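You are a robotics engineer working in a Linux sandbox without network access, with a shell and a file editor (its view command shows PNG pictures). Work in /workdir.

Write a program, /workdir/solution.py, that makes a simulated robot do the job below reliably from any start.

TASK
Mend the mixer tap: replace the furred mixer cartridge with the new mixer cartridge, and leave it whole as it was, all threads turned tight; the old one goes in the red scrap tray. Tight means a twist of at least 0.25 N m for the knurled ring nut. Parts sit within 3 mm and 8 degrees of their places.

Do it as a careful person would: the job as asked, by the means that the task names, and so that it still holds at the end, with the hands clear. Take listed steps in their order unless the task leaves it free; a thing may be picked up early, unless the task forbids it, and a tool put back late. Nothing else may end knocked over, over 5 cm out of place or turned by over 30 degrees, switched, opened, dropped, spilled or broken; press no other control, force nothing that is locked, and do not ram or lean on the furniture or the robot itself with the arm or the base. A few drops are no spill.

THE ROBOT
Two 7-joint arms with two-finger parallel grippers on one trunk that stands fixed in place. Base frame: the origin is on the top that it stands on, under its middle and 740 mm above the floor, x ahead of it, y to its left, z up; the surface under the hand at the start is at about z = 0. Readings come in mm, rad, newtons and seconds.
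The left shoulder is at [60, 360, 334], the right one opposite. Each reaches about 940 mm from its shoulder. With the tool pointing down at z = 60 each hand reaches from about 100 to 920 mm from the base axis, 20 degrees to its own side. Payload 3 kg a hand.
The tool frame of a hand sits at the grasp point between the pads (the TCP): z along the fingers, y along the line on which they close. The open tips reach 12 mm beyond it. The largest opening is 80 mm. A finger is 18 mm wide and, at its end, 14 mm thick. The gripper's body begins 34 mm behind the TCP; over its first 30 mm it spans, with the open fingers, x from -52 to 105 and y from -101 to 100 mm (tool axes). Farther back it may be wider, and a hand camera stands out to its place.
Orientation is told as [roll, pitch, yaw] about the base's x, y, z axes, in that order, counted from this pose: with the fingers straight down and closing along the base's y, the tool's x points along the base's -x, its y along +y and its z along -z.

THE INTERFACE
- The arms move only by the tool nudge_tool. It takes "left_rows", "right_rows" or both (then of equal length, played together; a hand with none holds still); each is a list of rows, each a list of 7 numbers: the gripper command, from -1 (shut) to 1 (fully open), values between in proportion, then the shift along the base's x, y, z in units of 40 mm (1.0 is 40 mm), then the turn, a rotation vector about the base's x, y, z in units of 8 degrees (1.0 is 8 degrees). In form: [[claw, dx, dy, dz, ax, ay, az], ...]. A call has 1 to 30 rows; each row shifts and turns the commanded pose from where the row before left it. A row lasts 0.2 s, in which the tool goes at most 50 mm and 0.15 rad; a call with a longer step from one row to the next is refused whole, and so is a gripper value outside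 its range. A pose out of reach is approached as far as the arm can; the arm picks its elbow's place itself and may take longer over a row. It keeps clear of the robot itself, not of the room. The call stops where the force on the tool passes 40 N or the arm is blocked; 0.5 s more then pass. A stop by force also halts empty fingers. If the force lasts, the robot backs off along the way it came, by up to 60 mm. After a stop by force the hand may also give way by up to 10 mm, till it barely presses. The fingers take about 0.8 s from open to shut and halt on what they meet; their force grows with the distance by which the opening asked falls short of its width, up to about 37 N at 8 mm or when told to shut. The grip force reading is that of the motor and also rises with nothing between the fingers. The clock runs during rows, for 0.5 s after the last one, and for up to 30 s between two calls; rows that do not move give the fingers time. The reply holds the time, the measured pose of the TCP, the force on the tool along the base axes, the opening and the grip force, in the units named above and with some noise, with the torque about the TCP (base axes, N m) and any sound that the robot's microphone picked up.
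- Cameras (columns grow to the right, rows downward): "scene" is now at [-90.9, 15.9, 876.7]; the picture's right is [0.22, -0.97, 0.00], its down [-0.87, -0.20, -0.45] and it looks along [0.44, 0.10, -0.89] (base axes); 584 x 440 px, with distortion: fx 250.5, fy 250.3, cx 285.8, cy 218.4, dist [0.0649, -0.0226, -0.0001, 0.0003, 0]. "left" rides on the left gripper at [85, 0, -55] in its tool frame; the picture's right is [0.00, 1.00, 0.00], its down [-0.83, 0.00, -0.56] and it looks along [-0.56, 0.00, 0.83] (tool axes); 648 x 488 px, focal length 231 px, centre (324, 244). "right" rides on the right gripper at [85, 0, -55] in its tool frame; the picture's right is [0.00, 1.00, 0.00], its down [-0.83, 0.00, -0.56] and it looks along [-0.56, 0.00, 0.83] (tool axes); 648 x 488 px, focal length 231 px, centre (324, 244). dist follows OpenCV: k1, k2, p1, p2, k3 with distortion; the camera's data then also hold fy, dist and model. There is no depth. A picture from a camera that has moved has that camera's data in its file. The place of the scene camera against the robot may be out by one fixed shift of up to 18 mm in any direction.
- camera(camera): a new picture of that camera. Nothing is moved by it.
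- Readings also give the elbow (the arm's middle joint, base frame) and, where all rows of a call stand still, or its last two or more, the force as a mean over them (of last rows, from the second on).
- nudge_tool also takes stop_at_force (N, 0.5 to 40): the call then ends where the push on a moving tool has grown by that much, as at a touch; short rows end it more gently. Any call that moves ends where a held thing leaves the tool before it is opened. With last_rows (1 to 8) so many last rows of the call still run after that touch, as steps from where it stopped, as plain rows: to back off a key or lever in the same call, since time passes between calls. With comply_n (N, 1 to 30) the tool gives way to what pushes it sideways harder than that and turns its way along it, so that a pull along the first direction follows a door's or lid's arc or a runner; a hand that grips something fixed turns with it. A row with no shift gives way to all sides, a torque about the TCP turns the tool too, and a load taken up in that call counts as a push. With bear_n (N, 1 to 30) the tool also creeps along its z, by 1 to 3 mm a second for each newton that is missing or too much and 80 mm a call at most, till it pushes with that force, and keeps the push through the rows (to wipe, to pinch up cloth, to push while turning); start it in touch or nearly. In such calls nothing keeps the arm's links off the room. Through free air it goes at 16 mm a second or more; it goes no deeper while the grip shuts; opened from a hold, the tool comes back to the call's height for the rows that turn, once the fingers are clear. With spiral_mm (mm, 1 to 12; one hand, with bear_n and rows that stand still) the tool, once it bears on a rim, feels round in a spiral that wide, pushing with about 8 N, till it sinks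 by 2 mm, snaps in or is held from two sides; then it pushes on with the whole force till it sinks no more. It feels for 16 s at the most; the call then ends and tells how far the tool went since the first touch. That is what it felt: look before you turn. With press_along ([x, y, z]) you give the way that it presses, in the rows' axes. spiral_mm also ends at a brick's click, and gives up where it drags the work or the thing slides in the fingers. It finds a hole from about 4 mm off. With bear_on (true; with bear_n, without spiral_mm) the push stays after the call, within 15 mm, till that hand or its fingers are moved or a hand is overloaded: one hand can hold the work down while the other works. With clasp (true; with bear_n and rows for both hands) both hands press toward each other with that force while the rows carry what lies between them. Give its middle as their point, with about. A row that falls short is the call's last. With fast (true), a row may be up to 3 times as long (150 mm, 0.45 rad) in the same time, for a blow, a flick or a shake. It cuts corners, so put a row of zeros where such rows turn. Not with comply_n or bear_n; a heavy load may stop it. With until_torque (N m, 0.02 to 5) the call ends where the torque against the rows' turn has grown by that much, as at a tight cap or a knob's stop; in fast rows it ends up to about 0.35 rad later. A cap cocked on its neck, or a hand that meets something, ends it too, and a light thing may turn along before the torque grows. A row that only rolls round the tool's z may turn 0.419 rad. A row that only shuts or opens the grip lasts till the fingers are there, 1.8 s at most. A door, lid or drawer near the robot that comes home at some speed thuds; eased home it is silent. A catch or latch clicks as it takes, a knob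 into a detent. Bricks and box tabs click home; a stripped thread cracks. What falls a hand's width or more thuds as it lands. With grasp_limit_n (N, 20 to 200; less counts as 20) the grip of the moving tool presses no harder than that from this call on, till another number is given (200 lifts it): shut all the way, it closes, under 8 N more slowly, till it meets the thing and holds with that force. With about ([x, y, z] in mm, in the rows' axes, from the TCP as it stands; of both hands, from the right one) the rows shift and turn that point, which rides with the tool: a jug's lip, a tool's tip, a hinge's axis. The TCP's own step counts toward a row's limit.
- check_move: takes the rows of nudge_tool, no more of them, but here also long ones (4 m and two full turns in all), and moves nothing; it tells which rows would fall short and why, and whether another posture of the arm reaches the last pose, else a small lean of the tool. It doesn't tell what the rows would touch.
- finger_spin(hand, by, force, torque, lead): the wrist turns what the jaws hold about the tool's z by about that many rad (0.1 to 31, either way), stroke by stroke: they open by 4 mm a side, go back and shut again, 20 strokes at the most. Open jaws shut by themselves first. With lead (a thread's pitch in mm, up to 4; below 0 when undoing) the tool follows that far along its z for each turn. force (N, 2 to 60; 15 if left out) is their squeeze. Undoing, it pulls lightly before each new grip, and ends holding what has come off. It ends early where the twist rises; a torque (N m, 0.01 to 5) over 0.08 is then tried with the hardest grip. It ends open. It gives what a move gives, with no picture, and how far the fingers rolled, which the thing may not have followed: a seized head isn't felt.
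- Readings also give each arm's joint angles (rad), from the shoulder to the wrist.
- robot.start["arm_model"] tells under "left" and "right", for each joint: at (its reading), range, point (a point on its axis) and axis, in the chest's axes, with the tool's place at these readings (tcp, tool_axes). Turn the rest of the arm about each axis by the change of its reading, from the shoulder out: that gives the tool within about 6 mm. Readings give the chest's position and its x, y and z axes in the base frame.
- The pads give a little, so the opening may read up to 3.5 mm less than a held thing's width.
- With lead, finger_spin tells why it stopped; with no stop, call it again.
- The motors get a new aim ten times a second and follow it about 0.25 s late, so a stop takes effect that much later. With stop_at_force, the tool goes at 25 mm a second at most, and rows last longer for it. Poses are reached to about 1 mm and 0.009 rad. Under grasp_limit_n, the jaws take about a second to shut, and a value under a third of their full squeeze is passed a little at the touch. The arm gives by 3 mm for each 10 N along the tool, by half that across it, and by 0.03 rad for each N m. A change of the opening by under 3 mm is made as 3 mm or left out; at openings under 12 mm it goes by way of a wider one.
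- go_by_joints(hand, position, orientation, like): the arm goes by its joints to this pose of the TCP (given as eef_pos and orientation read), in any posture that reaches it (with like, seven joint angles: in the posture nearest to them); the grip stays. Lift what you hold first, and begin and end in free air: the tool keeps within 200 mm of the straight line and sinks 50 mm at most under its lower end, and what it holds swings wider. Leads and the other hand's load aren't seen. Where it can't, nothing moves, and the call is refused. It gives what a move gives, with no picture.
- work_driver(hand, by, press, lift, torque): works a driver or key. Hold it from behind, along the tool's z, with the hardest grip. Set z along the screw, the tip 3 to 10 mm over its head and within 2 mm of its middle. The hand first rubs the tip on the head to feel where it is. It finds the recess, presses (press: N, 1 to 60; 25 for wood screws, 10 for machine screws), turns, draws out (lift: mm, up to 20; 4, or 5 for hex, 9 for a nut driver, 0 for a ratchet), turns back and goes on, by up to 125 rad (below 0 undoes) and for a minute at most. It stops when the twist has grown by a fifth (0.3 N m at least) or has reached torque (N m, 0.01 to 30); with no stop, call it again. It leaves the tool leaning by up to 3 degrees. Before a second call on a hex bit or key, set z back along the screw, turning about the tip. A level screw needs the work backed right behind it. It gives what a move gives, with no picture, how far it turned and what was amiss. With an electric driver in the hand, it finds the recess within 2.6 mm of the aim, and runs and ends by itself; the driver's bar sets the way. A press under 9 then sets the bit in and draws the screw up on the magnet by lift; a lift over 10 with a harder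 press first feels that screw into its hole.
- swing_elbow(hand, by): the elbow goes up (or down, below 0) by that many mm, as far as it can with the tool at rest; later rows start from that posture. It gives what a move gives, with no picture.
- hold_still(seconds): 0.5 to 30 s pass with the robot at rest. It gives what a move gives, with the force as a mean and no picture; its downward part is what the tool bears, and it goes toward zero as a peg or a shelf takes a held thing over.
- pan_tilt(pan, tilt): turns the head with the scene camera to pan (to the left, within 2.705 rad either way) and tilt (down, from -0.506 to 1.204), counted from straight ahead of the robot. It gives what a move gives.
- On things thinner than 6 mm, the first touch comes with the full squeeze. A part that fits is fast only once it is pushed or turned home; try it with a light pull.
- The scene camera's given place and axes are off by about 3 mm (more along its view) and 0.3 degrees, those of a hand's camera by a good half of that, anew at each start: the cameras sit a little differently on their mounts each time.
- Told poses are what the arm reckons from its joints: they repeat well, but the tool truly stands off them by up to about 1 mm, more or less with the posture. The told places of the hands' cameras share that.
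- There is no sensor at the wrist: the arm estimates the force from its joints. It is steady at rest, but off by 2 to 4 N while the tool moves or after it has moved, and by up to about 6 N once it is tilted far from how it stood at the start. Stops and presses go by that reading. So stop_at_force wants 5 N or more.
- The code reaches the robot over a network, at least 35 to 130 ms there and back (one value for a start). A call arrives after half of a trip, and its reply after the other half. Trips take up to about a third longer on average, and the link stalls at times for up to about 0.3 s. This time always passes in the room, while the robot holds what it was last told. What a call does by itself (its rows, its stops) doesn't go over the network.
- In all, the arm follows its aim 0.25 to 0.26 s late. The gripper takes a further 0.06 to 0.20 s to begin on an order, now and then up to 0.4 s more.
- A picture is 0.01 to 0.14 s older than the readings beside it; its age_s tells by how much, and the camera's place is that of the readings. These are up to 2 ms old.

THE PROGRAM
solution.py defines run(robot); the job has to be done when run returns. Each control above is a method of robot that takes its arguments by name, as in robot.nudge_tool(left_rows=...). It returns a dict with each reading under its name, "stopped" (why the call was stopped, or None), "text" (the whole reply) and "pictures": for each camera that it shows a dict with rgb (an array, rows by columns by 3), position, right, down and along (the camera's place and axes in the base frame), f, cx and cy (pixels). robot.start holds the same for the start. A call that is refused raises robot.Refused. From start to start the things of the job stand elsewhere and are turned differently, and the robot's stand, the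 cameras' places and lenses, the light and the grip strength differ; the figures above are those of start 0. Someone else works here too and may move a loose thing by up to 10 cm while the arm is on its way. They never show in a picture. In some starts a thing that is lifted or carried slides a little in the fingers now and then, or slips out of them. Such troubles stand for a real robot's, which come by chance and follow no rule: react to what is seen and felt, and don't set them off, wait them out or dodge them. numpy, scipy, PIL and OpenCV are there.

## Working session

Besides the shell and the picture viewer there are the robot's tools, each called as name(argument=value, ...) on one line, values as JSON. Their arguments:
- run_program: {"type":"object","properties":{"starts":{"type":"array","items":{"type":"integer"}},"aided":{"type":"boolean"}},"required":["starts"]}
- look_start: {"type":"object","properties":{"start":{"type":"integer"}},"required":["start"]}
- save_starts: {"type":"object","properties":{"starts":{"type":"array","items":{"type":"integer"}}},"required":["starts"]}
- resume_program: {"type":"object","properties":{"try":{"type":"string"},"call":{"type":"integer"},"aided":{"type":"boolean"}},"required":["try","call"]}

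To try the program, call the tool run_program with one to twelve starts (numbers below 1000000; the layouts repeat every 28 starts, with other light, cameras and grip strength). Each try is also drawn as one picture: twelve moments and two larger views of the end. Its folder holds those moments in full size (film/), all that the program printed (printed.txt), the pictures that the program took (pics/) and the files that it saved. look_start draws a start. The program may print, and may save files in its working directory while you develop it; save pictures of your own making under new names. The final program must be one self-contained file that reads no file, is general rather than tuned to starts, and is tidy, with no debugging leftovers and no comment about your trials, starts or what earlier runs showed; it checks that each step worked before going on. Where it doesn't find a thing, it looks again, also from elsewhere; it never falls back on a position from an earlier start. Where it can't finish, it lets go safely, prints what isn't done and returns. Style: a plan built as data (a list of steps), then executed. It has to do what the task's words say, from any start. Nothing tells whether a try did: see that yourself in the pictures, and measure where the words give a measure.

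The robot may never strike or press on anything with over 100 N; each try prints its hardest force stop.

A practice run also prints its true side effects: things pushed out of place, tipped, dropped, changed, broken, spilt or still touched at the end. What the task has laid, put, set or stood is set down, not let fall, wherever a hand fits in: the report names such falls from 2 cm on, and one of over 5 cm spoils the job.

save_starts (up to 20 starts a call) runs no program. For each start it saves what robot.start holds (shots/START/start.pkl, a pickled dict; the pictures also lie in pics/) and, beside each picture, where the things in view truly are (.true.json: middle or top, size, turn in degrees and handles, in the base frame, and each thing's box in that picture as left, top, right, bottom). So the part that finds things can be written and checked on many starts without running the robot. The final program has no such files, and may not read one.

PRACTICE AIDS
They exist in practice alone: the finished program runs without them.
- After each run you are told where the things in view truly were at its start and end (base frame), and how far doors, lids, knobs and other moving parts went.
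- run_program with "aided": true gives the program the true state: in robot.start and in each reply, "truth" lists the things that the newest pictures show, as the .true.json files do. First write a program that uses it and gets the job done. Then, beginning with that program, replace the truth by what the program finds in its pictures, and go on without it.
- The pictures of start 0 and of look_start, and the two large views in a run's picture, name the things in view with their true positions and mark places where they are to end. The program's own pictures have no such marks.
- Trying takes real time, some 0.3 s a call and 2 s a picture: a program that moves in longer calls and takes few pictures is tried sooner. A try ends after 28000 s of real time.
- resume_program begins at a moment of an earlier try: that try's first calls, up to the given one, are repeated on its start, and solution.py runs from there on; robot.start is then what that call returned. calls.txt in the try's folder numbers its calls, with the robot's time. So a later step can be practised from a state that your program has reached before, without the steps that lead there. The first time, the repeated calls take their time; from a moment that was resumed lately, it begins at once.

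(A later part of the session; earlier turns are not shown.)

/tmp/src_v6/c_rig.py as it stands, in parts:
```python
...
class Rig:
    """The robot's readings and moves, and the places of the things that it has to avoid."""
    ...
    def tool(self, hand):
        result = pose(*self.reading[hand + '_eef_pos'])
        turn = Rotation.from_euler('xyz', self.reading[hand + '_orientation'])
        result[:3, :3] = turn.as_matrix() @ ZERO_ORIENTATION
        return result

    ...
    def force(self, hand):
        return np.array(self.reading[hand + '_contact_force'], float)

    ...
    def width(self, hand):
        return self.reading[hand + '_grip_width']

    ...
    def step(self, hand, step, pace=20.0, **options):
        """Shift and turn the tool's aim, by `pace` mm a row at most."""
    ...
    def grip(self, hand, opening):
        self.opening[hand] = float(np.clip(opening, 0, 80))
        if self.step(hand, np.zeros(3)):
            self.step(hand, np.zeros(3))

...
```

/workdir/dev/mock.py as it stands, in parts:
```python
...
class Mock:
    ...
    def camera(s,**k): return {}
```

```bash
cd /workdir && cat src/b1_things.py src/d_bench.py; cat dev/z_debug.py dev/x.sh dev/ed.py dev/pv.py; ls dev runs
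```

```text
# --------------------------------------------------------------------------------- things
# An edge is a row of four vectors: a point, the tangent and the normals of its two faces.

def unit(angle, slope=0.0):
    angle = np.asarray(angle, float)
    return np.stack([np.cos(angle) * np.cos(slope), np.sin(angle) * np.cos(slope),
                     np.sin(slope) + 0 * angle], -1)


def circle(radius, z, count=12, centre=(0, 0)):
    return radius * unit(np.arange(count) * 2 * np.pi / count) + (*centre, z)


def rim(radius, z, slopes=(0, 90), centre=(0, 0)):
    """A level circular edge between two faces whose normals have these slopes."""
    count = int(10 + 2.2 * radius)
    angles = np.arange(count) * 2 * np.pi / count
    return np.stack([circle(radius, z, count, centre), unit(angles + np.pi / 2)]
                    + [unit(angles, slope * DEG) for slope in slopes], 1)


def ridge(start, end, normals, spacing=2.5):
    """A straight edge."""
    along = np.subtract(end, start)
    count = int(np.linalg.norm(along) / spacing) + 1
    points = start + along * (np.arange(count)[:, None] + 0.5) / count
    return np.array([[point, along / np.linalg.norm(along), *normals] for point in points])


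def square(half, z, slopes=(0, 90), corner=0.5, spacing=2.5):
    """The level edges of a square, without its corners."""
    side = ridge((half, corner - half, z), (half, half - corner, z),
                 [unit(0, slope * DEG) for slope in slopes], spacing)
    return np.concatenate([side @ spin(2, k * np.pi / 2).T for k in range(4)])


def wall(radius, low, high):
    """A cylinder's side: it shows an edge only where it is seen grazingly."""
    return np.concatenate([
        ridge(radius * unit(angle) + (0, 0, low), radius * unit(angle) + (0, 0, high),
              unit([angle - 6 * DEG, angle + 6 * DEG]), 3.5)
        for angle in np.arange(0, 360, 12) * DEG])


def post(half, low, high):
    """The upright edges of a square bar."""
    corner = ridge((half, half, low), (half, half, high), unit([0, np.pi / 2]))
    return np.concatenate([corner @ spin(2, k * np.pi / 2).T for k in range(4)])


def slab(centre, half, rounding, spacing=4.0):
    """The outline of a level slab whose upper and lower edges are rounded."""
    edges, core = [], np.subtract(half, rounding)
    for slope in np.arange(-82.5, 90, 15) * DEG:
        for angle in np.arange(4) * np.pi / 2:
            middle = centre + core * (unit(angle) + (0, 0, np.sign(slope)))
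            middle += rounding * unit(angle, slope)
            reach = (core - 2) * unit(angle + np.pi / 2)
            normals = [unit(angle, slope + side * 7.5 * DEG) for side in (-1, 1)]
            edges.append(ridge(middle - reach, middle + reach, normals, spacing))
    return np.concatenate(edges)


def handle_edges():
    edges = slab((43, 0, 17.8), (40, 10.9, 3.4), 1.8, 2.5) @ spin(1, -10 * DEG).T
    return edges[edges[:, 0, 0] > 25]


def grid(xs, ys, z):
    return np.array([(x, y, z) for x in xs for y in ys], float)


def on_leaflet(*places):
    """Points of the leaflet's face, given across from its middle and up from its lower edge."""
    return np.array([(95 - up * np.sin(30 * DEG), across, up * np.cos(30 * DEG))
                     for across, up in places])


@dataclass
class Thing:
    """What a thing takes up and looks like."""
    blocks: list
    spots: list  # (colour, points); 'no' before a colour means any other
    edges: list = ()
    period: float = 2 * np.pi  # the turn after which it looks the same; 0 if it is round
    colour: str = None  # if given, only borders of this colour count as its edges
    grain: float = 5.0  # the step in which it is searched for
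    tall: list = ()  # balls that cover what may hide the spots of that colour

    def __post_init__(self):
        self.edges = np.concatenate(self.edges) if self.edges else None


@dataclass(kw_only=True)
class Part(Thing):
    """A part of the tap: also how it is held and how it goes on."""
    balls: list
    top: float  # its height on its axis
    width: float  # between the fingers
    grip_height: float
    waist: tuple  # the height and width at which it is taken from the side
    sides: tuple = tuple(range(0, 360, 20))  # where the hand's camera may be, in degrees
    lies: tuple = ((180, 0), (90, 0))  # its roll and pitch when it has fallen over, in degrees
    seat: float  # the height of its underside on the tap
    mouth: float  # the same where it first meets the tap
    push: float  # the force that takes it home


ABOVE, BELOW = (75, 105), (-75, -105)  # the faces of an edge that shows from that side only
ROLLED = ((90, 0), (90, 30), (90, 60))
STEM_EDGES = [square(4.9, 79, spacing=1.5), post(4.9, 54, 78)]
CARTRIDGE = dict(
    blocks=[column(20, 42), column(8, 79)], balls=beads((0, 0, 16), (0, 0, 40), 23, 2),
    edges=STEM_EDGES + [rim(17.3, 0.7, (0, -90)), wall(17.5, 3, 35), rim(16.9, 38.1),
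                        rim(12.2, 38.1, (0, -90)), wall(12, 40, 51), rim(12.1, 52.1)],
    period=np.pi / 2, top=79, width=9.6, grip_height=67, waist=(52, 23.8), sides=(0, 90, 180, 270),
    lies=ROLLED, seat=75, mouth=105, push=6)
LUG_ROOT = np.array([(17.5, y, z) for y in (-1, 1) for z in (27, 29, 31)])
PLATE_MIDDLE = 10.0  # how far in front of the tap's axis the middle of its plate is
TRAY_FLOOR = 4.0  # how high a part stands in a tray
STACK = ('old cartridge', 'nut', 'shroud', 'ring', 'lever')  # the parts on the tap, from below
ON_STEM = ('ring', 'lever')  # those with a square hole
THINGS = {
    'tap': Thing(
        [block((10, 0, 7), (75, 75, 7)), column(28, 105), block((70, 0, 65), (50, 17, 18))],
        spots=[*[('green', square(half, 14, spacing=22)[:, 0] + (10, 0, 0)) for half in (48, 65)],
               ('no green', square(88, 7, spacing=26)[:, 0] + (10, 0, 0)),
               ('no green', np.concatenate([grid(range(40, 116, 12), (-8, 8), 75),
                                            grid(range(-15, 76, 15), (-5, 5), 158)]))],
        edges=[slab((10, 0, 7), (75, 75, 7), 3)], colour='green', grain=14,
        tall=beads((0, 0, 25), (0, 0, 140), 29, 5) + beads((40, 0, 62), (105, 0, 70), 19, 4)
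        + beads((40, 0, 155), (70, 0, 160), 14, 3)),
    'scrap tray': Thing(
        [block((side, 0, 15), (3, 65, 15)) for side in (-62, 62)]
        + [block((0, side, 15), (65, 3, 15)) for side in (-62, 62)],
        spots=[('red', square(55, 25, spacing=20)[:, 0]), ('red', circle(25, 4)),
               ('no red', square(78, 30, spacing=20)[:, 0])],
        edges=[square(65, 29, (-5, 75), corner=14, spacing=3)],
        period=np.pi / 2, colour='red', grain=16),
    'leaflet': Thing(
        [block((19, 0, 132), (3, 210, 153), pitch=-30 * DEG),
         block((-76, 0, 120), (3, 210, 122), pitch=9 * DEG), block((-10, 0, 60), (50, 210, 60))],
        spots=[('green', on_leaflet((-160, 172), (-125, 183), (48, 40), (75, 52), (138, 92),
                                    (160, 93), (185, 92), (138, 42), (160, 41), (185, 42))),
               ('red', on_leaflet((-153, 77), (-117, 128))),
               ('brass', on_leaflet((35, 203), (65, 203))),
               ('white', on_leaflet((30, 290), (100, 290), (170, 290), (-185, 230), (-118, 225),
                                    (-80, 215), (-12, 215), (112, 225), (115, 170), (-190, 85),
                                    (-118, 80), (-15, 80), (15, 120), (88, 110), (150, 15)))],
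        grain=20),
    'old cartridge': Part(
        spots=[('no blue', np.concatenate([circle(10, z, 6) for z in (8, 20, 32)]))], **CARTRIDGE),
    'new cartridge': Part(
        spots=[('blue', np.concatenate([circle(11, z, 6) for z in (5, 12, 19)])),
               ('no blue', circle(32, 18)), ('no blue', circle(3, 74))], **CARTRIDGE),
    'nut': Part(
        [column(25, 18)], balls=[(0, 0, 12, 26)],
        spots=[('brass', circle(19, 17.5)), ('no brass', circle(38, 9))],
        edges=[rim(23.9, 17.5), rim(13.15, 17.5, (180, 90)), rim(24.1, 0.5, (0, -90)),
               wall(24.3, 2, 15), rim(21, 0, BELOW), rim(13.15, 14.5, BELOW)],
        period=0, top=17.5, width=48.2, grip_height=18, waist=(9, 48.2),
        seat=99, mouth=114, push=4),
    'shroud': Part(
        [column(28, 31)], balls=[(0, 0, 16, 31)], spots=[],
        edges=[rim(27.4, 31), rim(13.4, 31, (180, 90)), rim(27.5, 0.5, (0, -90)), wall(27.5, 2, 29),
               rim(25.3, 0, BELOW), rim(13.4, 29.5, BELOW)],
        period=0, top=31, width=54.6, grip_height=29, waist=(16, 54.6),
        seat=93, mouth=117, push=22),
    'ring': Part(
        [column(12, 10)], balls=[(0, 0, 5, 14)],
        spots=[('red', circle(9.5, 10))],
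        edges=[rim(11.9, 10), square(5.3, 10, (180, 90), spacing=1.5), rim(11.9, 0, (0, -90)),
               wall(12, 1, 9), square(5.3, 0, BELOW, spacing=1.5)],
        period=np.pi / 2, grain=4, top=10, width=22.8, grip_height=13, waist=(5, 22.8), lies=ROLLED,
        seat=127, mouth=154, push=22),
    'lever': Part(
        [column(24, 30), block((50, 0, 26), (30, 11, 10))],
        balls=[(0, 0, 15, 27), (45, 0, 23, 14), (70, 0, 29, 14)],
        spots=[(colour, grid(range(30, 76, 9), (-5, 5), 28)) for colour in ('no table', 'no red')],
        edges=[rim(21, 27.8, (45, 90)), rim(24, 24.8, (0, 45)), wall(24, 2, 23), handle_edges(),
               rim(23.8, 0.3, (0, -90)), rim(13, 0, BELOW), square(5.3, 5.5, BELOW, spacing=1.5)]
        + [rim(2.8, 27.8, ABOVE, (-4, y)) for y in (-8, 8)],
        top=28, width=47.6, grip_height=17, waist=(6, 47.6),
        sides=(0, 20, 38, 142, 160, 180, 200, 218, 322, 340), lies=((180, -4.5), (90, 9), (-90, 9)),
        seat=132, mouth=154, push=10),
}


# ---------------------------------------------------------------------- keeping track of things

CELL = 10.0
CELLS = np.stack(np.meshgrid(np.arange(-500, 900, CELL), np.arange(-750, 750, CELL), 0,
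                             indexing='ij'), -1)[:, :, 0]
WHITE_SHELL = np.array([(60.0, y, z) for y in (-360, 360) for z in range(120, 321, 40)])
LOOKOUTS = [('right', pose(620, -150, 480)), ('left', pose(620, 150, 480)),
            ('right', pose(380, -100, 480, np.pi)), ('left', pose(380, 100, 480, np.pi)),
            ('right', pose(250, -100, 520, -0.5)), ('left', pose(250, 100, 520, 0.5))]
LEAST_LIKENESS, LEAST_FIT = 0.66, 0.35
LEAST_BORDER = 0.25  # the fit of a coloured outline, much of which may be hidden
CAMERA, CAMERA_AXIS = np.array([85.0, 0, -55]), np.array([-0.56, 0, 0.83])  # in the tool's frame
MOUNT_PLAY = (2, 2, 2, 0.004, 0.004, 0.004)


def quarter_turns(tap):
    """The four poses of the tap that leave its square plate where it is."""
    return [tap @ pose(PLATE_MIDDLE, heading=k * np.pi / 2) @ pose(-PLATE_MIDDLE) for k in range(4)]


class Bench(Rig):
    """The rig with its cameras: where things are, and which parts are on the tap."""

    def __init__(self, robot):
        super().__init__(robot)
        self.mounts = {camera: np.eye(4) for camera in ('scene', *HANDS)}
        self.mounted, self.lug_seen = [], False
        self.table_top = self.bare = None  # maps over the CELLS
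        self.first_view, self.first_places = None, {}  # what the head saw at the start
        self.spares_tray = None  # where the new cartridge stood then

    def look(self, camera):
        picture = self.robot.camera(camera=camera)['pictures'][camera]
        arms = [block(centre, (0, 0, 0), 0.85 * radius) for hand in HANDS if hand != camera
                for centres, radii in [arm_balls(hand, self.joints(hand))]
                for centre, radius in zip(centres[0], radii)]
        return View(picture, self.mounts[camera], arms, WHITE_SHELL if camera == 'scene' else None)

    def overview(self):
        """A picture from the head with both arms out of the way."""
        for hand in HANDS + HANDS:
            self.rest(hand)
        self.call('pan_tilt', pan=0.0, tilt=1.204)
        return self.look('scene')

    def lookouts(self):
        """Pictures from the hands, one place high over the table after the other."""
        for hand, place in LOOKOUTS:
            options = [(hand, grasp(0, side * DEG), -abs(side) / 2) for side in (0, -30, 30)]
            try:
                self.approach(self.stances(place, options, 20), place)
            except Failure:
                continue
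            yield self.look(hand)

    def map_table(self, view):
        """Note the table's outline, beyond which tall things may stand, and where it is bare."""
        bare = (view.has('table', CELLS) > 0.7) & view.in_sight(CELLS, view.arms)
        bare = cv2.medianBlur(bare.astype(np.uint8), 3)
        bare = cv2.morphologyEx(bare, cv2.MORPH_OPEN, np.ones((5, 5)))
        patches = cv2.connectedComponents(bare)[1]
        bare &= np.isin(patches, patches[np.linalg.norm(CELLS, axis=-1) < 750])
        bare &= np.bincount(patches.ravel())[patches] > 150
        if not bare.any():
            raise Failure('the table is not to be seen')
        hull = cv2.fillConvexPoly(np.zeros_like(bare), cv2.convexHull(cv2.findNonZero(bare)), 1)
        self.table_top = cv2.dilate(hull, np.ones((9, 9)))
        self.bare = cv2.distanceTransform(bare, cv2.DIST_L2, 5) * CELL
        middle, size, angle = cv2.minAreaRect(CELLS[bare > 0, :2].astype(np.float32))
        beyond = [block(unit(k * np.pi / 2) * (size[k % 2] / 2 + 1075), (1000, 1000, UNSEEN_HEIGHT))
                  for k in range(4)]
        self.clutter = placed(pose(*middle, 0, angle * DEG),
                              [block((0, 0, 0), (2000, 2000, CLUTTER_HEIGHT)), *beyond])

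    @staticmethod
    def cells(table, points):
        index = np.rint((points[:, :2] - CELLS[0, 0, :2]) / CELL).astype(int)
        return table[tuple(np.clip(index, 0, np.array(table.shape) - 1).T)]

    def spot(self, name, view):
        """Look for a thing all over the table; tell whether it was found."""
        thing = THINGS[name]
        height, sweep = (TRAY_FLOOR, 0) if isinstance(thing, Part) else (0, thing.period / 2)
        place, score = search([view], thing, pose(200, 0, height), 640, sweep,
                              allowed=lambda points: self.cells(self.table_top, points) > 0)
        if score > LEAST_LIKENESS:
            self.put_at(name, place)
        return score > LEAST_LIKENESS

    def gauge_head(self):
        """Correct what the head camera has told by how far it was out about the tap's plate."""
        view, told = self.first_view, self.first_places
        if 'tap' not in told:
            return
        shift = pose(*((self.at['tap'] - told['tap']) @ pose(PLATE_MIDDLE))[:2, 3])
        if apart(shift, pose()) < 30:
            self.mounts['scene'] = np.linalg.inv(view.told) @ shift @ view.frame
            view.frame = shift @ view.frame
            self.map_table(view)
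            self.at.update({name: shift @ place for name, place in told.items() if name != 'tap'})

    def put_at(self, name, place):
        """Note a thing's pose; the tap takes its parts along."""
        if name == 'tap':
            for part in self.mounted:
< truncated lines 296-312 >
...s
        if name == 'lever':
            starts += [turned(starts[-1], turn * DEG) for turn in (-4, 4)]
        freedom = (5, 5, 0, 0, 0, 0.15 * (thing.period > 0))
        place, quality = best_fit(views, thing.edges, starts, freedom, reaches, thing.colour)
        if quality < (LEAST_BORDER if thing.colour else LEAST_FIT):
            if extent:
                self.astray[name] = believed
            raise Failure(f'the {name} is not to be seen')
        self.put_at(name, place)
        moved = max(apart(place, believed), 30 * abs(difference(believed, place)[5]))
        if name == 'new cartridge' and self.lug_seen and moved > 10:
            self.lug_seen = False
            raise Failure(f'the {name} has been moved')
        return moved

    def sight_held(self, view):
        """Measure how the held part sits in the fingers; it may have slid down or sagged."""
        part, tool, lever = THINGS[self.held], self.tool(self.holder), self.held == 'lever'
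        starts = [raised(tool @ self.in_hand, -slide) @ pose(heading=turn * DEG)
                  for slide in (0, 4, 8, 12) for turn in (0, -4, 4)[:1 + 2 * lever]]
        freedom = (1.5, 1.5, 3, 0.04 * lever, 0.04 * lever, 0.08 * (self.held in ON_STEM))
        place, quality = best_fit([view], part.edges, starts, freedom, (6, 4, 2, 1.5))
        if quality > LEAST_FIT:
            self.in_hand = np.linalg.inv(tool) @ place

    def sight_stem(self, view):
        """Measure how the cartridge's stem is turned in the tap."""
        name = self.mounted[0]
        place, _, quality = fit_edges([view], np.concatenate(STEM_EDGES), self.at[name],
                                      (1, 1, 1, 0, 0, 0.08), (3, 2, 1.5))
        if quality > LEAST_FIT:
            self.at[name] = self.at[name] @ pose(
                heading=heading_of(place) - heading_of(self.at[name]))

    def look_round(self, hand, limit=56 * DEG):
        """Pictures with the hand turned about the upright as far as it goes, either way."""
        start = self.tool(hand)
        ends = self.sweep(hand, self.joints(hand), limit, (), self.joints(OTHER[hand]))[0]
        views = []
        for angle in (*ends, 0):
            self.move(hand, turned(start, angle))
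            views.append(self.look(hand))
        return views

    def view_from(self, place, worth):
        """Take a picture of a place with a hand's camera, from a point that `worth` rates high."""
        options = []
        for azimuth, (out, up), aside, lean in product(
                np.arange(12) * 30 * DEG, ((100, 190), (160, 180)), (0, -40, 40), (0, -25, 25)):
            eye = out * unit(azimuth) + (0, 0, up)
            hold = grasp(0, azimuth + aside * DEG, lean * DEG)
            hold[:3, 3] = eye - hold[:3, :3] @ CAMERA
            aim = hold[:3, :3] @ CAMERA_AXIS @ ((0, 0, 30) - eye) / np.linalg.norm(eye - (0, 0, 30))
            if aim > 0.88 and hold[2, 3] > 110 and (bonus := worth(eye)) > 0:
                options += [(hand, hold, bonus + 100 * (aim - 1) - abs(lean) / 2) for hand in HANDS]
        return self.look(self.approach(self.stances(place, options, 10), place).hand)

    def find_lug(self):
        """Look at the new cartridge from several sides, till its lug is known to be in front."""
        if self.lug_seen:
            return
        name, views, signs = 'new cartridge', [], np.full(4, np.nan)
        sides = [pose(heading=quarter * np.pi / 2) for quarter in range(4)]

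        def faces(side, eye, least):
            ray = carry(np.linalg.inv(side), eye) - LUG_ROOT.mean(0)
            return ray[0] > least * np.linalg.norm(ray)

        for _ in range(5):
            unsure = [side for side, sign in zip(sides, signs) if not sign < 0.25]
            views.append(self.view_from(
                self.at[name], lambda eye: 30 * sum(faces(side, eye, 0.28) for side in unsure)))
            if self.sight(name, views[-1:]) > 10:
                del views[:-1]
            for k, place in enumerate(self.at[name] @ sides):
                seen = [view.has('no blue', carry(place, LUG_ROOT)).mean() for view in views
                        if faces(place, view.frame[:3, 3], 0.2)]
                signs[k] = np.mean(seen) if seen else np.nan
            blank = signs < 0.25
            if np.sum(signs > 0.65) == 1 or blank.sum() == 3:
                self.at[name] = self.at[name] @ sides[np.argmax(np.nan_to_num(signs, nan=0.5))]
                self.lug_seen = True
                return
        raise Failure('the lug of the new cartridge is not to be seen')


# ======================================================================== development logging
import time as _time, pickle as _pickle, traceback as _tb, sys as _sys
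np.set_printoptions(precision=2, suppress=True, linewidth=220)
_log = open('log.txt', 'w')
_S = {'truth': {}, 'n': 0, 'job': None}
_NAMES = {'mixer tap': ('tap', 27.5), 'tap lever': ('lever', 28), 'chrome shroud': ('shroud', 0), 'stop ring': ('ring', 0), 'knurled ring nut': ('nut', 0),
          'new mixer cartridge': ('new cartridge', 1.5), 'furred mixer cartridge': ('old cartridge', 1.5), 'red scrap tray': ('scrap tray', 0), 'leaflet': ('leaflet', 0), 'grey spares tray': ('grey tray', 0)}
def tilt_of(place): return np.arccos(min(1.0, abs(place[2, 2])))
def _L(*a): print(*a, file=_log, flush=True)
def _P(p): return f'[{p[0,3]:.1f} {p[1,3]:.1f} {p[2,3]:.1f} h{heading_of(p)/DEG:.1f} t{tilt_of(p)/DEG:.1f}]'
def _vs(name, p):
    t = _S['truth'].get(name)
    if t is None: return ''
    per = THINGS[name].period
    return f'ERR {name}: {p[0,3]-t[0]:.1f} {p[1,3]-t[1]:.1f} {p[2,3]-t[2]:.1f} {wrap(heading_of(p)-t[3], per)/DEG if per else 0:.1f} tilt {t[4]}'
class _Robot:
    def __init__(s, r): s.r = r; s.start = r.start; s.Refused = r.Refused
    def __getattr__(s, name):
        def f(**k):
            _S['n'] += 1
            if name in ('nudge_tool', 'go_by_joints') and _S.get('drop'):
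                r = _S['drop'](s, name, k)
                if r: return r
            try: r = getattr(s.r, name)(**k)
            except s.r.Refused as e:
                _L(f'#{_S["n"]} {name} REFUSED {e}'); raise
            if name == 'camera':
                _S['truth'] = {}
                for t in r.get('truth', []):
                    if t['name'] in _NAMES:
                        n, off = _NAMES[t['name']]; a = (t['yaw'] - 90) * DEG; c = t.get('centre') or t['top']
                        z = t['foot_top_z'][0] if 'foot_top_z' in t else 0
                        if n == 'lever' and t.get('tilt', 0) < 6: z = c[2] - 18 + 0.5 * t.get('tilt', 0)
                        _S['truth'][n] = (c[0] - off * np.cos(a), c[1] - off * np.sin(a), z, a, t.get('tilt', 0))
                _L(f'#{_S["n"]} PIC {k["camera"]}', ' '.join(f'{n[:5]}({t[0]:.0f},{t[1]:.0f},{t[2]:.0f},h{t[3]/DEG:.0f},t{t[4]})' for n, t in _S['truth'].items()))
                j = _S['job']
                _S.setdefault('pics', []).append(dict(n=_S['n'], cam=k['camera'], truth=r.get('truth'), at=dict(j.at), held=j.held, in_hand=None if j.in_hand is None else j.in_hand.copy(), mounted=list(j.mounted),
                    mount=j.mounts[k['camera']], q={h: j.joints(h) for h in HANDS}, tool=j.tool(k['camera']) if k['camera'] != 'scene' else None))
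                _pickle.dump(_S['pics'], open('pics.pkl', 'wb'))
                return r
            if name == 'check_move':
                if 'short' in r['text']: _L(f'#{_S["n"]} check', r['text'][:150])
                return r
            h = k.get('hand') or ('left' if 'left_rows' in k else 'right' if 'right_rows' in k else _S['job'].hand or 'right')
            what = ''
            if h + '_rows' in k:
                R = np.array(k[h + '_rows']); what = f'g{(R[-1,0]+1)*40:.0f} d{R[:,1:4].sum(0)*40} r{R[:,4:].sum(0)*8} n{len(R)} ' + ' '.join(f'{a}={b}' for a, b in k.items() if 'rows' not in a)
            heard = [l for l in r['text'].split('\n') if l.startswith('heard')]
            _L(f'#{_S["n"]} {name[:5]} {h[0]} {what} -> t{r["t"]} p{np.array(r[h+"_eef_pos"])} o{np.array(r[h+"_orientation"])/DEG} F{np.array(r[h+"_contact_force"])} M{r[h+"_moment"][2]} w{r[h+"_grip_width"]}',
               f'q{np.array(r[h+"_joint angles"])}' if name == 'go_by_joints' else '', *heard, ('STOP ' + r['stopped'][:260]) if r['stopped'] else '')
            return r
        return f
def _wrap(cls, name, after=None, before=True):
    old = getattr(cls, name)
    def new(self, *a, **k):
        if before: _L(f'>> {name}', *[x for x in a if isinstance(x, str)])
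        t = _time.process_time(); r = old(self, *a, **k)
        if after: _L('   ', name, after(self, r, *a), f'{_time.process_time()-t:.1f}s')
        return r
    setattr(cls, name, new)
_fit, _search = fit_edges, search
def fit_edges(views, edges, place, *a, **k):
    r = _fit(views, edges, place, *a, **k); _L(f'      fit {_P(place)} -> {_P(r[0])} q{r[2]:.2f}', difference(np.eye(4), r[1]) * (1, 1, 1, 57, 57, 57) if not np.allclose(r[1], np.eye(4)) else ''); return r
def search(*a, **k):
    r = _search(*a, **k); _L(f'      search {_P(r[0])} s{r[1]:.2f}'); return r
_wrap(Bench, 'sight', lambda s, r, n, *a: f'{_P(s.at[n])} moved {r:.1f} {_vs(n, s.at[n])}', False)
_wrap(Bench, 'sight_held', lambda s, r, *a: f'in hand {s.in_hand[:3,3]} {_vs(s.held, s.tool(s.holder) @ s.in_hand)}', False)
_wrap(Bench, 'sight_stem', lambda s, r, *a: 'STEM ' + _vs(s.mounted[0], s.at[s.mounted[0]]), False)
_wrap(Rig, 'get_to', lambda s, ok, r, *a: f'{ok} {r.hand} side {heading_of(r.hold @ FINGERS_DOWN)/DEG:.0f} lean {tilt_of(r.hold)/DEG:.0f} merit {r.merit:.0f} at {_P(a[0])}', False)
for _n in ('set_down', 'park', 'put_on', 'pick_up', 'sits'): _wrap(Fitter, _n)
_wrap(Rescuer, 'match', lambda s, r, n, *a: f'{_P(r[0])} up{r[0][2,2]:.2f} score {r[1]:.2f}', False)
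_wrap(Rescuer, 'examine', lambda s, r, n, near, e: f'near {_P(near)} -> {_P(r[0])} up{r[0][2,2]:.2f} score {r[1]:.2f}', False)
for _n in ('recover', 'hand_over'): _wrap(Rescuer, _n)
def _guard(cls, name):
    old = getattr(cls, name)
    def new(self, *a, **k):
        try: return old(self, *a, **k)
        except Exception as e:
            _dump(self, e); raise
    setattr(cls, name, new)
def _dump(job, e):
    _L('FAILED', repr(e), [f'{x.name}:{x.lineno}' for x in _tb.extract_tb(e.__traceback__) if x.name not in ('f', 'new')])
    _S['fails'] = _S.get('fails', 0) + 1
    _pickle.dump({k: ({a: b for a, b in v.items() if a not in ('pictures', 'arm_model')} if k == 'reading' else v) for k, v in job.__dict__.items() if k not in ('robot', 'first_view')}, open(f'state{_S["fails"]}.pkl', 'wb'))
_guard(Rescuer, 'recover')
def _step(words, action):
    def f(job, *a):
        _S['job'] = job; _L('=====', words)
        try: return action(job, *a)
        except Exception as e:
            _dump(job, e); raise
    return f
PLAN[:] = [(w, _step(w, a), *r) for w, a, *r in PLAN]
_run = run
def run(robot): _run(_Robot(robot))
#!/bin/sh
# usage: x.sh script.py : library + logging + a dev run()
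cd /workdir; cat src/*.py dev/z_debug.py $1 > solution.py; python3 -m py_compile solution.py
import glob
def sub(f,a,b):
    f=glob.glob(f'/workdir/src/{f}*.py')[0] if '/' not in f else f
    s=open(f).read(); assert s.count(a)==1,(f,a,s.count(a)); open(f,'w').write(s.replace(a,b))
def between(f,a,b,new):
    f=glob.glob(f'/workdir/src/{f}*.py')[0] if '/' not in f else f
    s=open(f).read(); assert s.count(a)==1,(f,a,s.count(a)); i=s.index(a); j=s.index(b,i+1) if b else len(s); open(f,'w').write(s[:i]+new+s[j:])
"""usage: pv.py run_dir name call_numbers... : crops round a thing with the believed outline."""
import sys; sys.path.insert(0,'/workdir/dev')
from util import *
def records(run):
    P=pickle.load(open(f'{run}/pics.pkl','rb'))
    fs=[f for f in sorted(glob.glob(f'{run}/pics/*.png'),key=lambda f:int(os.path.basename(f).split('_')[0])) if not os.path.basename(f).startswith('000')]
    for p,f in zip(P,fs): p['file']=f
    return P
if __name__=='__main__':
    G=lib(); run=sys.argv[1]; name=sys.argv[2]; P=records(run); ims=[]
    half=int(os.environ.get('H',60)); S=int(os.environ.get('S',4)); out=int(os.environ.get('O',1))
    for a in sys.argv[3:]:
        p=P[int(a)] if int(a)<0 else [p for p in P if p['n']>=int(a)][0]
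        d=load(p['file']); v=G.View(d,p['mount']); T=G.THINGS[name]
        pl=p['tool']@p['in_hand'] if p['held']==name else p['at'][name]
        c=np.clip(v.project(G.carry(pl,np.array([[0,0,getattr(T,'top',20)/2]])))[0].astype(int),half,v.size-half)
        o=c-half; im=cv2.resize(d['rgb'][o[1]:o[1]+2*half,o[0]:o[0]+2*half],None,fx=S,fy=S,interpolation=cv2.INTER_CUBIC)
        if out and T.edges is not None: dots(im,v.outline(T.edges,pl)[1],(255,0,0),S,o,1)
        im=np.ascontiguousarray(im[::-1,::-1]); cv2.putText(im,str(p['n']),(4,16),0,.6,(255,255,0),2); ims.append(im)
    save(ims,int(os.environ.get('C',4)))
dev:
base.py
e1.py
e10.py
e11.py
e12.py
e2.py
e3.py
e4.py
e5.py
e6.py
e7.py
e8.py
e9.py
ed.py
kin.py
lg.sh
mock.py
mont.py
p1.py
plan.py
pv.py
slides.py
st.py
t1.py
t10.py
t11.py
t12.py
t2.py
t20.py
t21.py
t22.py
t3.py
t30.py
t31.py
t32.py
t33.py
t34.py
t4.py
t40.py
t41.py
t42.py
t43.py
t44.py
t45.py
t46.py
t47.py
t48.py
t49.py
t5.py
t50.py
t6.py
t7.py
t8.py
t9.py
tl.sh
truth.py
unused.py
util.py
x.sh
x_cling.py
x_drops.py
x_meet.py
x_slip.py
x_survey.py
x_under.py
z_debug.py

runs:
002_start1
004_start9
005_start9
006_start9
007_start9
008_start9
009_start9
010_start9
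011_start9
012_start9
013_start9
014_start9
015_start9
016_start9
017_start9
018_start0
018_start1
018_start2
018_start3
019_start0
019_start1
019_start2
019_start3
019_start4
019_start5
019_start6
019_start7
019_start8
019_start9
020_start10
020_start11
020_start12
020_start13
020_start14
020_start15
020_start16
020_start17
020_start18
021_start19
021_start20
021_start21
021_start22
021_start23
021_start24
021_start25
021_start26
021_start27
022_start0
022_start9
023_start0
023_start12
023_start20
023_start9
024_start0
024_start1
024_start11
024_start17
024_start2
024_start20
024_start3
024_start4
025_start10
025_start13
025_start14
025_start15
025_start21
025_start22
025_start23
025_start24
025_start25
025_start27
025_start7
025_start8
026_start7
027_start7
028_start7
029_start7
030_start0
030_start1
030_start15
030_start23
030_start4
030_start7
031_start7
032_start20
033_start10
033_start11
033_start14
033_start22
033_start25
033_start8
034_start1
034_start13
034_start15
034_start23
034_start7
034_start9
035_start0
035_start11
035_start16
035_start17
035_start18
035_start22
035_start3
035_start4
036_start10
036_start12
036_start16
036_start17
036_start2
036_start20
036_start22
036_start3
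036_start4
036_start5
036_start6
036_start8
037_start10
038_start10
039_start28
039_start29
039_start35
039_start37
039_start39
039_start41
039_start42
039_start46
039_start47
039_start49
039_start54
039_start55
040_start58
040_start59
040_start60
040_start61
040_start62
040_start64
040_start66
040_start68
040_start71
040_start72
040_start73
040_start76
```

```bash
cd /workdir && cp -r src /tmp/src_v7 && grep -n "" runs/040_start61/log.txt | sed -n '/take the lever off/,/take the stop ring off/p' | cut -c1-260 | head -90; cat runs/040_start61/printed.txt | head -30; head -60 runs/040_start61/calls.txt | cut -c1-200
```

```text
43:===== take the lever off
44:>> pick_up lever
45:#28 go_by r  -> t56.1 p[132.8 174.4 215.1] o[  0.11  -0.17 152.18] F[ 0.9  0.8 -0.6] M-0.03 w79.9 q[ 1.39  0.13  0.05  2.23 -0.01  0.78 -1.22] 
46:    get_to True right side 142 lean 0 merit 31 at [132.8 174.4 132.0 h-169.8 t0.0] 0.1s
47:#30 PIC right 
48:      search [135.8 175.7 0.0 h-175.1 t0.0] s1.00
49:      fit [132.8 174.4 0.0 h-169.8 t0.0] -> [133.0 174.3 0.0 h-169.8 t0.0] q0.74 
50:      fit [135.8 175.7 0.0 h-175.1 t0.0] -> [133.0 174.3 0.0 h-169.8 t0.0] q0.74 
51:    sight [133.0 174.3 0.0 h-169.8 t0.0] moved 0.3  0.7s
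52:#31 nudge r g72 d[  0.    0.  -28.1] r[0. 0. 0.] n8 stop_at_force=9 -> t59.2 p[132.6 174.4 187.1] o[  0.11  -0.17 152.06] F[0.3 0.6 0.1] M0.08 w72.0  
53:#32 PIC right 
54:      fit [133.0 174.3 0.0 h-169.8 t0.0] -> [132.9 174.4 0.0 h-169.8 t0.0] q0.74 
55:    sight [132.9 174.4 0.0 h-169.8 t0.0] moved 0.2  0.1s
56:#33 nudge r g72 d[ 0.21  0.03 -0.06] r[ 0.01 -0.12  0.08] n1  -> t60.1 p[132.6 174.4 187.4] o[  0.11  -0.17 152.06] F[0.3 0.7 0.1] M0.08 w72.0  
57:#34 nudge r g72 d[ 0.21  0.03 -0.24] r[ 0.01 -0.12  0.08] n1  -> t60.9 p[133.3 174.5 187.4] o[ -0.23   0.29 152.12] F[ 0.1  1.2 -0.4] M0.0 w72.0  
58:#35 nudge r g72 d[-0.21 -0.03 -0.24] r[-0.04  0.22  0.04] n1  -> t61.7 p[133.3 174.5 187.2] o[ -0.11   0.29 152.12] F[ 0.   1.2 -0.5] M-0.01 w72.0  
59:#36 nudge r g72 d[-0.21 -0.03 -0.12] r[0.02 0.18 0.04] n1  -> t62.5 p[132.9 174.8 186.8] o[  0.11  -0.17 152.58] F[-0.1  0.1  0. ] M-0.04 w72.0  
60:#37 nudge r g72 d[  0.    0.  -37.8] r[0. 0. 0.] n10 stop_at_force=9 -> t65.0 p[133.2 174.8 148.7] o[  0.11  -0.17 152.58] F[0.8 0.5 0.1] M0.15 w72.0  
61:#38 nudge r g0 d[0. 0. 0.] r[0. 0. 0.] n1  -> t66.7 p[132.5 174.4 148.7] o[  0.11  -0.17 152.58] F[1.  0.3 0.5] M0.11 w47.3  
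62:#39 nudge r g0 d[ 0.   0.  40.3] r[0. 0. 0.] n11  -> t69.5 p[132.4 174.2 189.3] o[  0.11  -0.17 152.58] F[ 0.9  1.3 -2.8] M-0.17 w47.3  
63:#40 nudge r g0 d[ 0.   0.  25.7] r[0. 0. 0.] n2  -> t70.4 p[133.1 174.7 214.6] o[  0.11  -0.17 152.58] F[ 0.2  0.5 -2.1] M-0.1 w47.3  
64:>> park
65:#41 nudge r g0 d[147.15  -4.42   0.  ] r[   0.      0.   -100.19] n13  -> t75.5 p[279.9 170.4 214.4] o[ 0.11  0.11 52.48] F[ 0.1 -0.6 -1. ] M0.07 w47.3  
66:#42 nudge r g0 d[   0.     0.  -127.9] r[0. 0. 0.] n7  -> t77.5 p[279.7 171.1  86.5] o[ 0.11  0.   52.08] F[ 0.9 -1.1 -1.6] M-0.08 w47.3  
67:    get_to True right side -128 lean 0 merit 15 at [280.0 170.0 0.0 h0.0 t0.0] 0.7s
68:#44 PIC right 
69:      fit [279.4 170.8 69.8 h89.7 t0.2] -> [278.8 169.6 70.8 h89.8 t1.6] q0.81 
70:      fit [279.4 170.8 69.8 h85.7 t0.2] -> [278.9 169.6 70.8 h83.9 t1.5] q0.63 
71:      fit [279.4 170.8 69.8 h93.7 t0.2] -> [278.8 169.6 70.8 h89.8 t1.6] q0.81 
72:      fit [279.4 170.8 65.8 h89.7 t0.2] -> [280.8 174.4 66.6 h90.4 t4.6] q0.28 
73:      fit [279.4 170.8 65.8 h85.7 t0.2] -> [281.4 171.5 68.7 h89.1 t4.5] q0.35 
74:      fit [279.4 170.8 65.8 h93.7 t0.2] -> [279.7 170.9 69.7 h99.6 t3.9] q0.28 
75:      fit [279.4 170.8 61.8 h89.7 t0.2] -> [279.3 170.2 63.4 h92.9 t2.5] q0.15 
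76:      fit [279.4 170.8 61.8 h85.7 t0.2] -> [279.1 170.3 64.6 h87.6 t4.7] q0.20 
77:      fit [279.4 170.8 61.8 h93.7 t0.2] -> [278.7 169.1 64.1 h94.1 t2.8] q0.19 
78:      fit [279.4 170.8 57.8 h89.7 t0.2] -> [278.6 169.6 57.9 h92.2 t1.1] q0.19 
79:      fit [279.4 170.8 57.8 h85.7 t0.2] -> [278.6 169.4 57.5 h82.8 t1.0] q0.17 
80:      fit [279.4 170.8 57.8 h93.7 t0.2] -> [278.7 169.8 58.0 h92.2 t0.9] q0.19 
81:    sight_held in hand [ 1.69 -0.22 15.74]  2.7s
82:>> set_down
83:#45 nudge r g0 d[  0.46   0.15 -40.73] r[ 0.24 -1.52  0.11] n3  -> t81.7 p[280.  170.5  45.5] o[-1.09 -1.09 52.08] F[ 0.8 -0.8 -2.3] M-0.03 w47.5  
84:#46 nudge r g0 d[  0.     0.   -36.73] r[0. 0. 0.] n10 stop_at_force=7.0 -> t84.4 p[280.5 170.7  15.5] o[-1.09 -1.09 52.08] F[ 0.5 -0.4 -1.2] M-0.06 w47.5  STOP stopped in row 10 (right hand): the force on the tool changed by as much as was asked; the comma
85:#47 nudge r g0 d[ 0.    0.   -6.73] r[0. 0. 0.] n2 stop_at_force=7.0 -> t85.5 p[280.5 171.   15.5] o[-1.09 -1.09 52.08] F[ 0.3 -0.5  0.1] M-0.11 w47.5  STOP stopped in row 2 (right hand): the force on the tool changed by as much as was asked; the commanded 
86:#48 nudge r g72 d[0. 0. 0.] r[0. 0. 0.] n1  -> t86.8 p[280.4 170.9  15.4] o[-1.09 -0.97 52.08] F[ 0.1 -0.5 -0.5] M-0.11 w71.4  
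87:#49 nudge r g66 d[0. 0. 0.] r[0. 0. 0.] n1  -> t87.8 p[280.3 170.9  15.6] o[-1.03 -1.09 52.43] F[ 0.3 -0.8 -0.8] M-0.13 w65.4  
88:#50 nudge r g72 d[0. 0. 0.] r[0. 0. 0.] n1  -> t88.8 p[280.2 171.   15.5] o[-1.09 -1.09 52.43] F[ 0.1 -0.2 -1. ] M-0.15 w71.4  
89:#51 nudge r g72 d[  0.     0.   110.27] r[0. 0. 0.] n6  -> t90.5 p[279.8 170.4 124.9] o[-1.03 -1.09 52.43] F[ 0.9 -0.2 -3.2] M-0.07 w71.4  
90:#52 PIC right 
91:      search [300.0 193.8 0.0 h63.8 t0.0] s0.71
92:      fit [280.0 170.0 0.0 h90.0 t0.0] -> [280.0 170.0 0.0 h90.0 t0.0] q0.00 
93:      fit [300.0 193.8 0.0 h63.8 t0.0] -> [300.8 192.5 0.0 h67.6 t0.0] q0.09 
94:      fit [300.0 193.8 0.0 h59.8 t0.0] -> [301.3 191.5 0.0 h63.7 t0.0] q0.12 
95:      fit [300.0 193.8 0.0 h67.8 t0.0] -> [300.8 192.6 0.0 h67.5 t0.0] q0.10 
96:FAILED Failure('the lever is not to be seen') ['lay_aside:1902', 'park:1556', 'sight:1249']
97:>> recover lever
98:#53 nudge r g72 d[ -7.3  -13.39  20.1 ] r[-0.2   1.46  7.58] n2  -> t93.8 p[272.4 156.9 145.5] o[ 0.11 -0.57 59.7 ] F[ 0.2  0.7 -2.9] M-0.16 w71.4  
99:    get_to True right side -120 lean 0 merit 102 at [280.0 170.0 0.0 h0.0 t0.0] 0.0s
100:#55 PIC right 
101:#56 go_by r  -> t100.4 p[287.  182.5 145.1] o[   0.     -0.11 -119.81] F[ 0.1  0.7 -0.5] M-0.14 w71.4 q[ 1.16  0.38  0.01  2.08 -0.01  0.69 -3.01] 
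102:    get_to True right side 60 lean 0 merit 96 at [280.0 170.0 0.0 h0.0 t0.0] 0.1s
103:#58 PIC right 
104:#59 go_by r  -> t104.8 p[292.7 162.4 145. ] o[  0.11  -0.11 150.  ] F[ 0.9  0.5 -2.3] M-0.1 w71.4 q[ 1.13  0.34  0.02  2.14 -0.01  0.66 -1.46] 
105:    get_to True right side -30 lean 0 merit 81 at [280.0 170.0 0.0 h0.0 t0.0] 0.1s
106:#61 PIC right 
107:      search [321.2 218.1 2.0 h0.0 t0.0] s0.38
108:      search [322.5 216.9 14.0 h0.0 t0.0] s0.43
109:      search [321.9 224.4 2.0 h15.0 t0.0] s0.39
110:      search [322.5 218.1 14.0 h15.0 t0.0] s0.47
111:      search [323.8 223.1 2.0 h30.0 t0.0] s0.40
112:      search [323.8 217.5 14.0 h30.0 t0.0] s0.45
113:      search [321.9 215.6 2.0 h45.0 t0.0] s0.40
114:      search [324.4 210.6 14.0 h45.0 t0.0] s0.42
115:      search [328.8 180.6 2.0 h60.0 t0.0] s0.39
116:      search [322.5 211.9 14.0 h60.0 t0.0] s0.43
117:      search [331.2 193.8 2.0 h75.0 t0.0] s0.36
118:      search [321.9 219.4 14.0 h75.0 t0.0] s0.41
119:      search [326.9 218.1 2.0 h90.0 t0.0] s0.33
120:      search [323.8 216.2 14.0 h90.0 t0.0] s0.33
121:      search [225.6 119.4 2.0 h105.0 t0.0] s0.27
122:      search [225.6 131.2 14.0 h105.0 t0.0] s0.36
123:      search [234.4 163.8 2.0 h120.0 t0.0] s0.33
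124:      search [228.1 130.0 14.0 h120.0 t0.0] s0.38
125:      search [236.9 157.5 2.0 h135.0 t0.0] s0.41
126:      search [242.5 201.9 14.0 h135.0 t0.0] s0.33
127:      search [235.6 165.6 2.0 h150.0 t0.0] s0.42
128:      search [250.6 166.9 14.0 h150.0 t0.0] s0.35
129:      search [238.8 167.5 2.0 h165.0 t0.0] s0.37
130:      search [238.1 203.8 14.0 h165.0 t0.0] s0.36
131:      search [235.6 166.2 2.0 h180.0 t0.0] s0.38
132:      search [235.6 217.5 14.0 h180.0 t0.0] s0.39
Trying to take the lever off: the lever is not to be seen.
The tap is mended.
1 2.4 s nudge_tool
2 5.8 s go_by_joints
3 8.1 s go_by_joints
4 9.5 s go_by_joints
5 12.0 s go_by_joints
6 13.5 s go_by_joints
7 14.9 s pan_tilt
8 15.0 s camera
9 23.6 s go_by_joints
10 25.4 s go_by_joints
11 28.3 s go_by_joints
12 30.6 s go_by_joints
13 30.7 s check_move
14 30.8 s camera
15 34.3 s nudge_tool
16 34.4 s camera
17 37.8 s nudge_tool
18 37.9 s camera
19 39.9 s nudge_tool
20 39.9 s camera
21 41.3 s nudge_tool
22 43.3 s nudge_tool
23 43.4 s camera
24 46.8 s nudge_tool
25 46.9 s camera
26 49.0 s nudge_tool
27 49.1 s camera
28 56.1 s go_by_joints
29 56.1 s check_move
30 56.2 s camera
31 59.2 s nudge_tool
32 59.2 s camera
33 60.1 s nudge_tool
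34 60.9 s nudge_tool
35 61.7 s nudge_tool
36 62.5 s nudge_tool
37 65.0 s nudge_tool
38 66.7 s nudge_tool
39 69.5 s nudge_tool
40 70.4 s nudge_tool
41 75.5 s nudge_tool
42 77.5 s nudge_tool
43 77.6 s check_move
44 77.6 s camera
45 81.7 s nudge_tool
46 84.4 s nudge_tool
47 85.5 s nudge_tool
48 86.8 s nudge_tool
49 87.8 s nudge_tool
50 88.8 s nudge_tool
51 90.5 s nudge_tool
52 90.6 s camera
53 93.8 s nudge_tool
54 93.9 s check_move
55 93.9 s camera
56 100.4 s go_by_joints
57 100.5 s check_move
58 100.5 s camera
59 104.8 s go_by_joints
60 104.9 s check_move
```

```bash
cd /workdir && cat dev/util.py; ls runs/040_start61; ls runs/040_start61/pics | head -40
```

```text
import sys,json,glob,pickle,os
import numpy as np, cv2
from PIL import Image
def load(f):
    f=f.replace('.png','').replace('.json','')
    d=json.load(open(f+'.json')); d={k:(np.array(v) if isinstance(v,list) else v) for k,v in d.items()}
    d['rgb']=np.array(Image.open(f+'.png').convert('RGB')); return d
def lib(*parts):
    import types
    m=types.ModuleType('G'); sys.modules['G']=m
    src=''.join(open(f).read() for f in sorted(glob.glob('/workdir/src/*.py')) if not parts or os.path.basename(f)[0] in parts)
    open('/tmp/G.py','w').write(src); exec(compile(src,'/tmp/G.py','exec'),m.__dict__); m.tilt_of=lambda p:np.arccos(min(1.0,abs(p[2,2]))); return m
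def save(ims,cols=3,out='/workdir/m0.png'):
    h=max(i.shape[0] for i in ims); w=max(i.shape[1] for i in ims); rows=(len(ims)+cols-1)//cols
    W=np.zeros((h*rows,w*cols,3),np.uint8)
    for k,i in enumerate(ims):
        if i.ndim==2: i=np.dstack([i]*3)
        W[(k//cols)*h:(k//cols)*h+i.shape[0],(k%cols)*w:(k%cols)*w+i.shape[1]]=i
    Image.fromarray(W).save(out)
def dots(im,px,col,s=1,o=(0,0),r=1):
    for p in np.reshape(px,(-1,2)):
        if np.isfinite(p).all() and abs(p).max()<5000: cv2.circle(im,tuple(int(round(x*16)) for x in ((p-o+.5)*s-.5)),int(r*16),col,-1,cv2.LINE_AA,4)
calls.txt
film
film.png
log.txt
pics
pics.pkl
printed.txt
solution.py
state1.pkl
000_left.json
000_left.png
000_right.json
000_right.png
000_scene.json
000_scene.png
010_scene.json
010_scene.png
018_right.json
018_right.png
020_right.json
020_right.png
023_right.json
023_right.png
025_right.json
025_right.png
029_right.json
029_right.png
031_right.json
031_right.png
034_right.json
034_right.png
038_right.json
038_right.png
040_right.json
040_right.png
055_right.json
055_right.png
065_right.json
065_right.png
069_right.json
069_right.png
073_right.json
073_right.png
076_right.json
076_right.png
085_scene.json
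085_scene.png
093_right.json
093_right.png
```

```bash
cd /workdir && cat > dev/x_rel.py <<'EOF'


def run(robot):
    rig = Rig(robot)
    h = 'right'
    def show(label):
        r = robot.camera(camera=h)
        t = [t for t in r.get('truth', []) if t['name'] == 'tap lever']
        print(label, 'tool', np.round(rig.tool(h)[:3, 3], 1), 'w', rig.width(h), 'F', rig.force(h), 'ff', rig.reading[h + '_finger_force'], [(k, v) for k, v in t[0].items() if k in ('centre', 'top', 'yaw', 'tilt', 'foot_top_z')] if t else None)
    rig.opening[h] = 0
    show('start')
    rig.grip(h, 52); show('open 52')
    rig.grip(h, 58); show('open 58')
    rig.grip(h, 71.6); show('open 72')
    rig.grip(h, 65.6); show('66')
    rig.grip(h, 71.6); show('72')
    rig.step(h, (0, 0, 8), 4); show('up 8')
    rig.step(h, (0, 0, 10), 4); show('up 18')
    rig.step(h, (0, 0, 20), 20); show('up 38')
EOF
cat > dev/x_rel2.py <<'EOF'


def run(robot):
    rig = Rig(robot)
    h = 'right'
    def show(label):
        r = robot.camera(camera=h)
        t = [t for t in r.get('truth', []) if t['name'] == 'tap lever']
        print(label, 'tool', np.round(rig.tool(h)[:3, 3], 1), 'w', rig.width(h), 'F', rig.force(h), 'ff', rig.reading[h + '_finger_force'], [(k, v) for k, v in t[0].items() if k in ('centre', 'top', 'yaw', 'tilt', 'foot_top_z')] if t else None)
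    rig.opening[h] = 71.6
    show('start')
    rig.step(h, (0, 0, 4), 4); show('up 4')
    rig.step(h, (0, 0, 4), 4); show('up 8')
    rig.step(h, (0, 0, 10), 4); show('up 18')
    rig.step(h, (0, 0, 20), 20); show('up 38')
EOF
cat src/a_geometry.py src/b*.py src/c_rig.py dev/x_rel2.py > solution.py; python3 -m py_compile solution.py
```

```text
(no output)
```

resume_program(try="040_start61", call=50, aided=true)

```text
start 61: the program ran to its end; ended at 93 s after 9 calls; force stops 0; side effects: mixer lever is still touched; picture: runs/041_start61/film.png
truly, at the start (base frame, mm): mixer tap middle [106.0, 169.0, 53.0], turned -80.0 degrees; new mixer cartridge middle [216.0, 414.0, 44.0], turned -91.0 degrees; tap lever middle [105.0, 169.0, 150.0], turned -80.0 degrees; chrome shroud middle [133.0, 174.0, 109.0], turned -80.0 degrees; red scrap tray top [213.0, -27.0, 4.0], turned -91.0 degrees; leaflet middle [460.0, 148.0, 133.0], turned -77.0 degrees; grey spares tray middle [218.0, 414.0, 6.0], turned -91.0 degrees
truly, at the end (base frame, mm): mixer tap middle [106.0, 169.0, 53.0], turned -80.0 degrees; new mixer cartridge middle [216.0, 414.0, 44.0], turned -91.0 degrees; stop ring middle [133.0, 174.0, 132.0], turned -80.0 degrees; tap lever middle [290.0, 190.0, 57.0], turned -180.0 degrees; chrome shroud middle [133.0, 174.0, 109.0], turned -80.0 degrees; furred mixer cartridge middle [131.0, 174.0, 115.0], turned -80.0 degrees; red scrap tray top [213.0, -27.0, 4.0], turned -91.0 degrees; leaflet middle [460.0, 148.0, 133.0], turned -77.0 degrees; red scrap tray middle [213.0, -27.0, 15.0], turned -91.0 degrees; grey spares tray middle [218.0, 414.0, 6.0], turned -91.0 degrees
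start tool [280.  170.9  15.5] w 71.4 F [ 0.1 -0.2 -1. ] ff 0.1 [('centre', [289.0, 191.0, 19.0]), ('yaw', -180.0), ('tilt', 2), ('foot_top_z', [0.0, 39.0])]
up 4 tool [280.  170.3  19.2] w 71.4 F [ 0.7 -0.3 -2.5] ff 0.0 [('centre', [289.0, 190.0, 23.0]), ('yaw', -180.0), ('tilt', 2), ('foot_top_z', [3.0, 42.0])]
up 8 tool [280.1 170.5  23.2] w 71.4 F [ 1.1 -0.2 -2.9] ff 0.1 [('centre', [289.0, 190.0, 27.0]), ('yaw', -180.0), ('tilt', 2), ('foot_top_z', [7.0, 46.0])]
up 18 tool [280.6 170.7  33.4] w 71.4 F [ 1.4  0.  -2. ] ff 0.2 [('centre', [290.0, 190.0, 37.0]), ('yaw', -180.0), ('tilt', 2), ('foot_top_z', [17.0, 57.0])]
up 38 tool [280.4 169.9  53.9] w 71.4 F [-0.3 -0.4 -2.5] ff 0.0 [('centre', [290.0, 190.0, 57.0]), ('yaw', -180.0), ('tilt', 2), ('foot_top_z', [37.0, 77.0])]
```

```bash
cd /workdir && cat > dev/rel.sh <<'EOF'
#!/bin/sh
# usage: rel.sh 'python lines'
cd /workdir
cat > /tmp/x.py <<EOT


def run(robot):
    rig = Rig(robot)
    h = '${HAND:-right}'
    def show(label):
        r = robot.camera(camera=h)
        t = [t for t in r.get('truth', []) if t['name'] == '${THING:-tap lever}']
        print(label, 'tool', np.round(rig.tool(h)[:3, 3], 1), 'w', rig.width(h), 'F', rig.force(h), 'ff', rig.reading[h + '_finger_force'], [v for k, v in t[0].items() if k in ('centre', 'top', 'yaw', 'tilt', 'foot_top_z')] if t else None)
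    rig.opening[h] = ${OPEN:-0}
    show('start')
$1
EOT
cat src/a_geometry.py src/b*.py src/c_rig.py /tmp/x.py > solution.py; python3 -m py_compile solution.py
EOF
chmod +x dev/rel.sh; OPEN=71.6 dev/rel.sh "
    rig.step(h, (0, 0, -3), 2); show('down 3')
    rig.step(h, (0, 0, 8), 4); show('up 8')
    rig.step(h, (0, 0, -5), 4); show('down 5')
    rig.grip(h, 80); show('80')
    rig.step(h, (0, 0, 5), 4); show('up 5')
    rig.step(h, (0, 0, -5), 4); show('down 5')
    rig.grip(h, 0); show('0')
    rig.grip(h, 71.6); show('72')
    rig.step(h, (0, 0, 5), 4); show('up 5')
"
```

```text
(no output)
```

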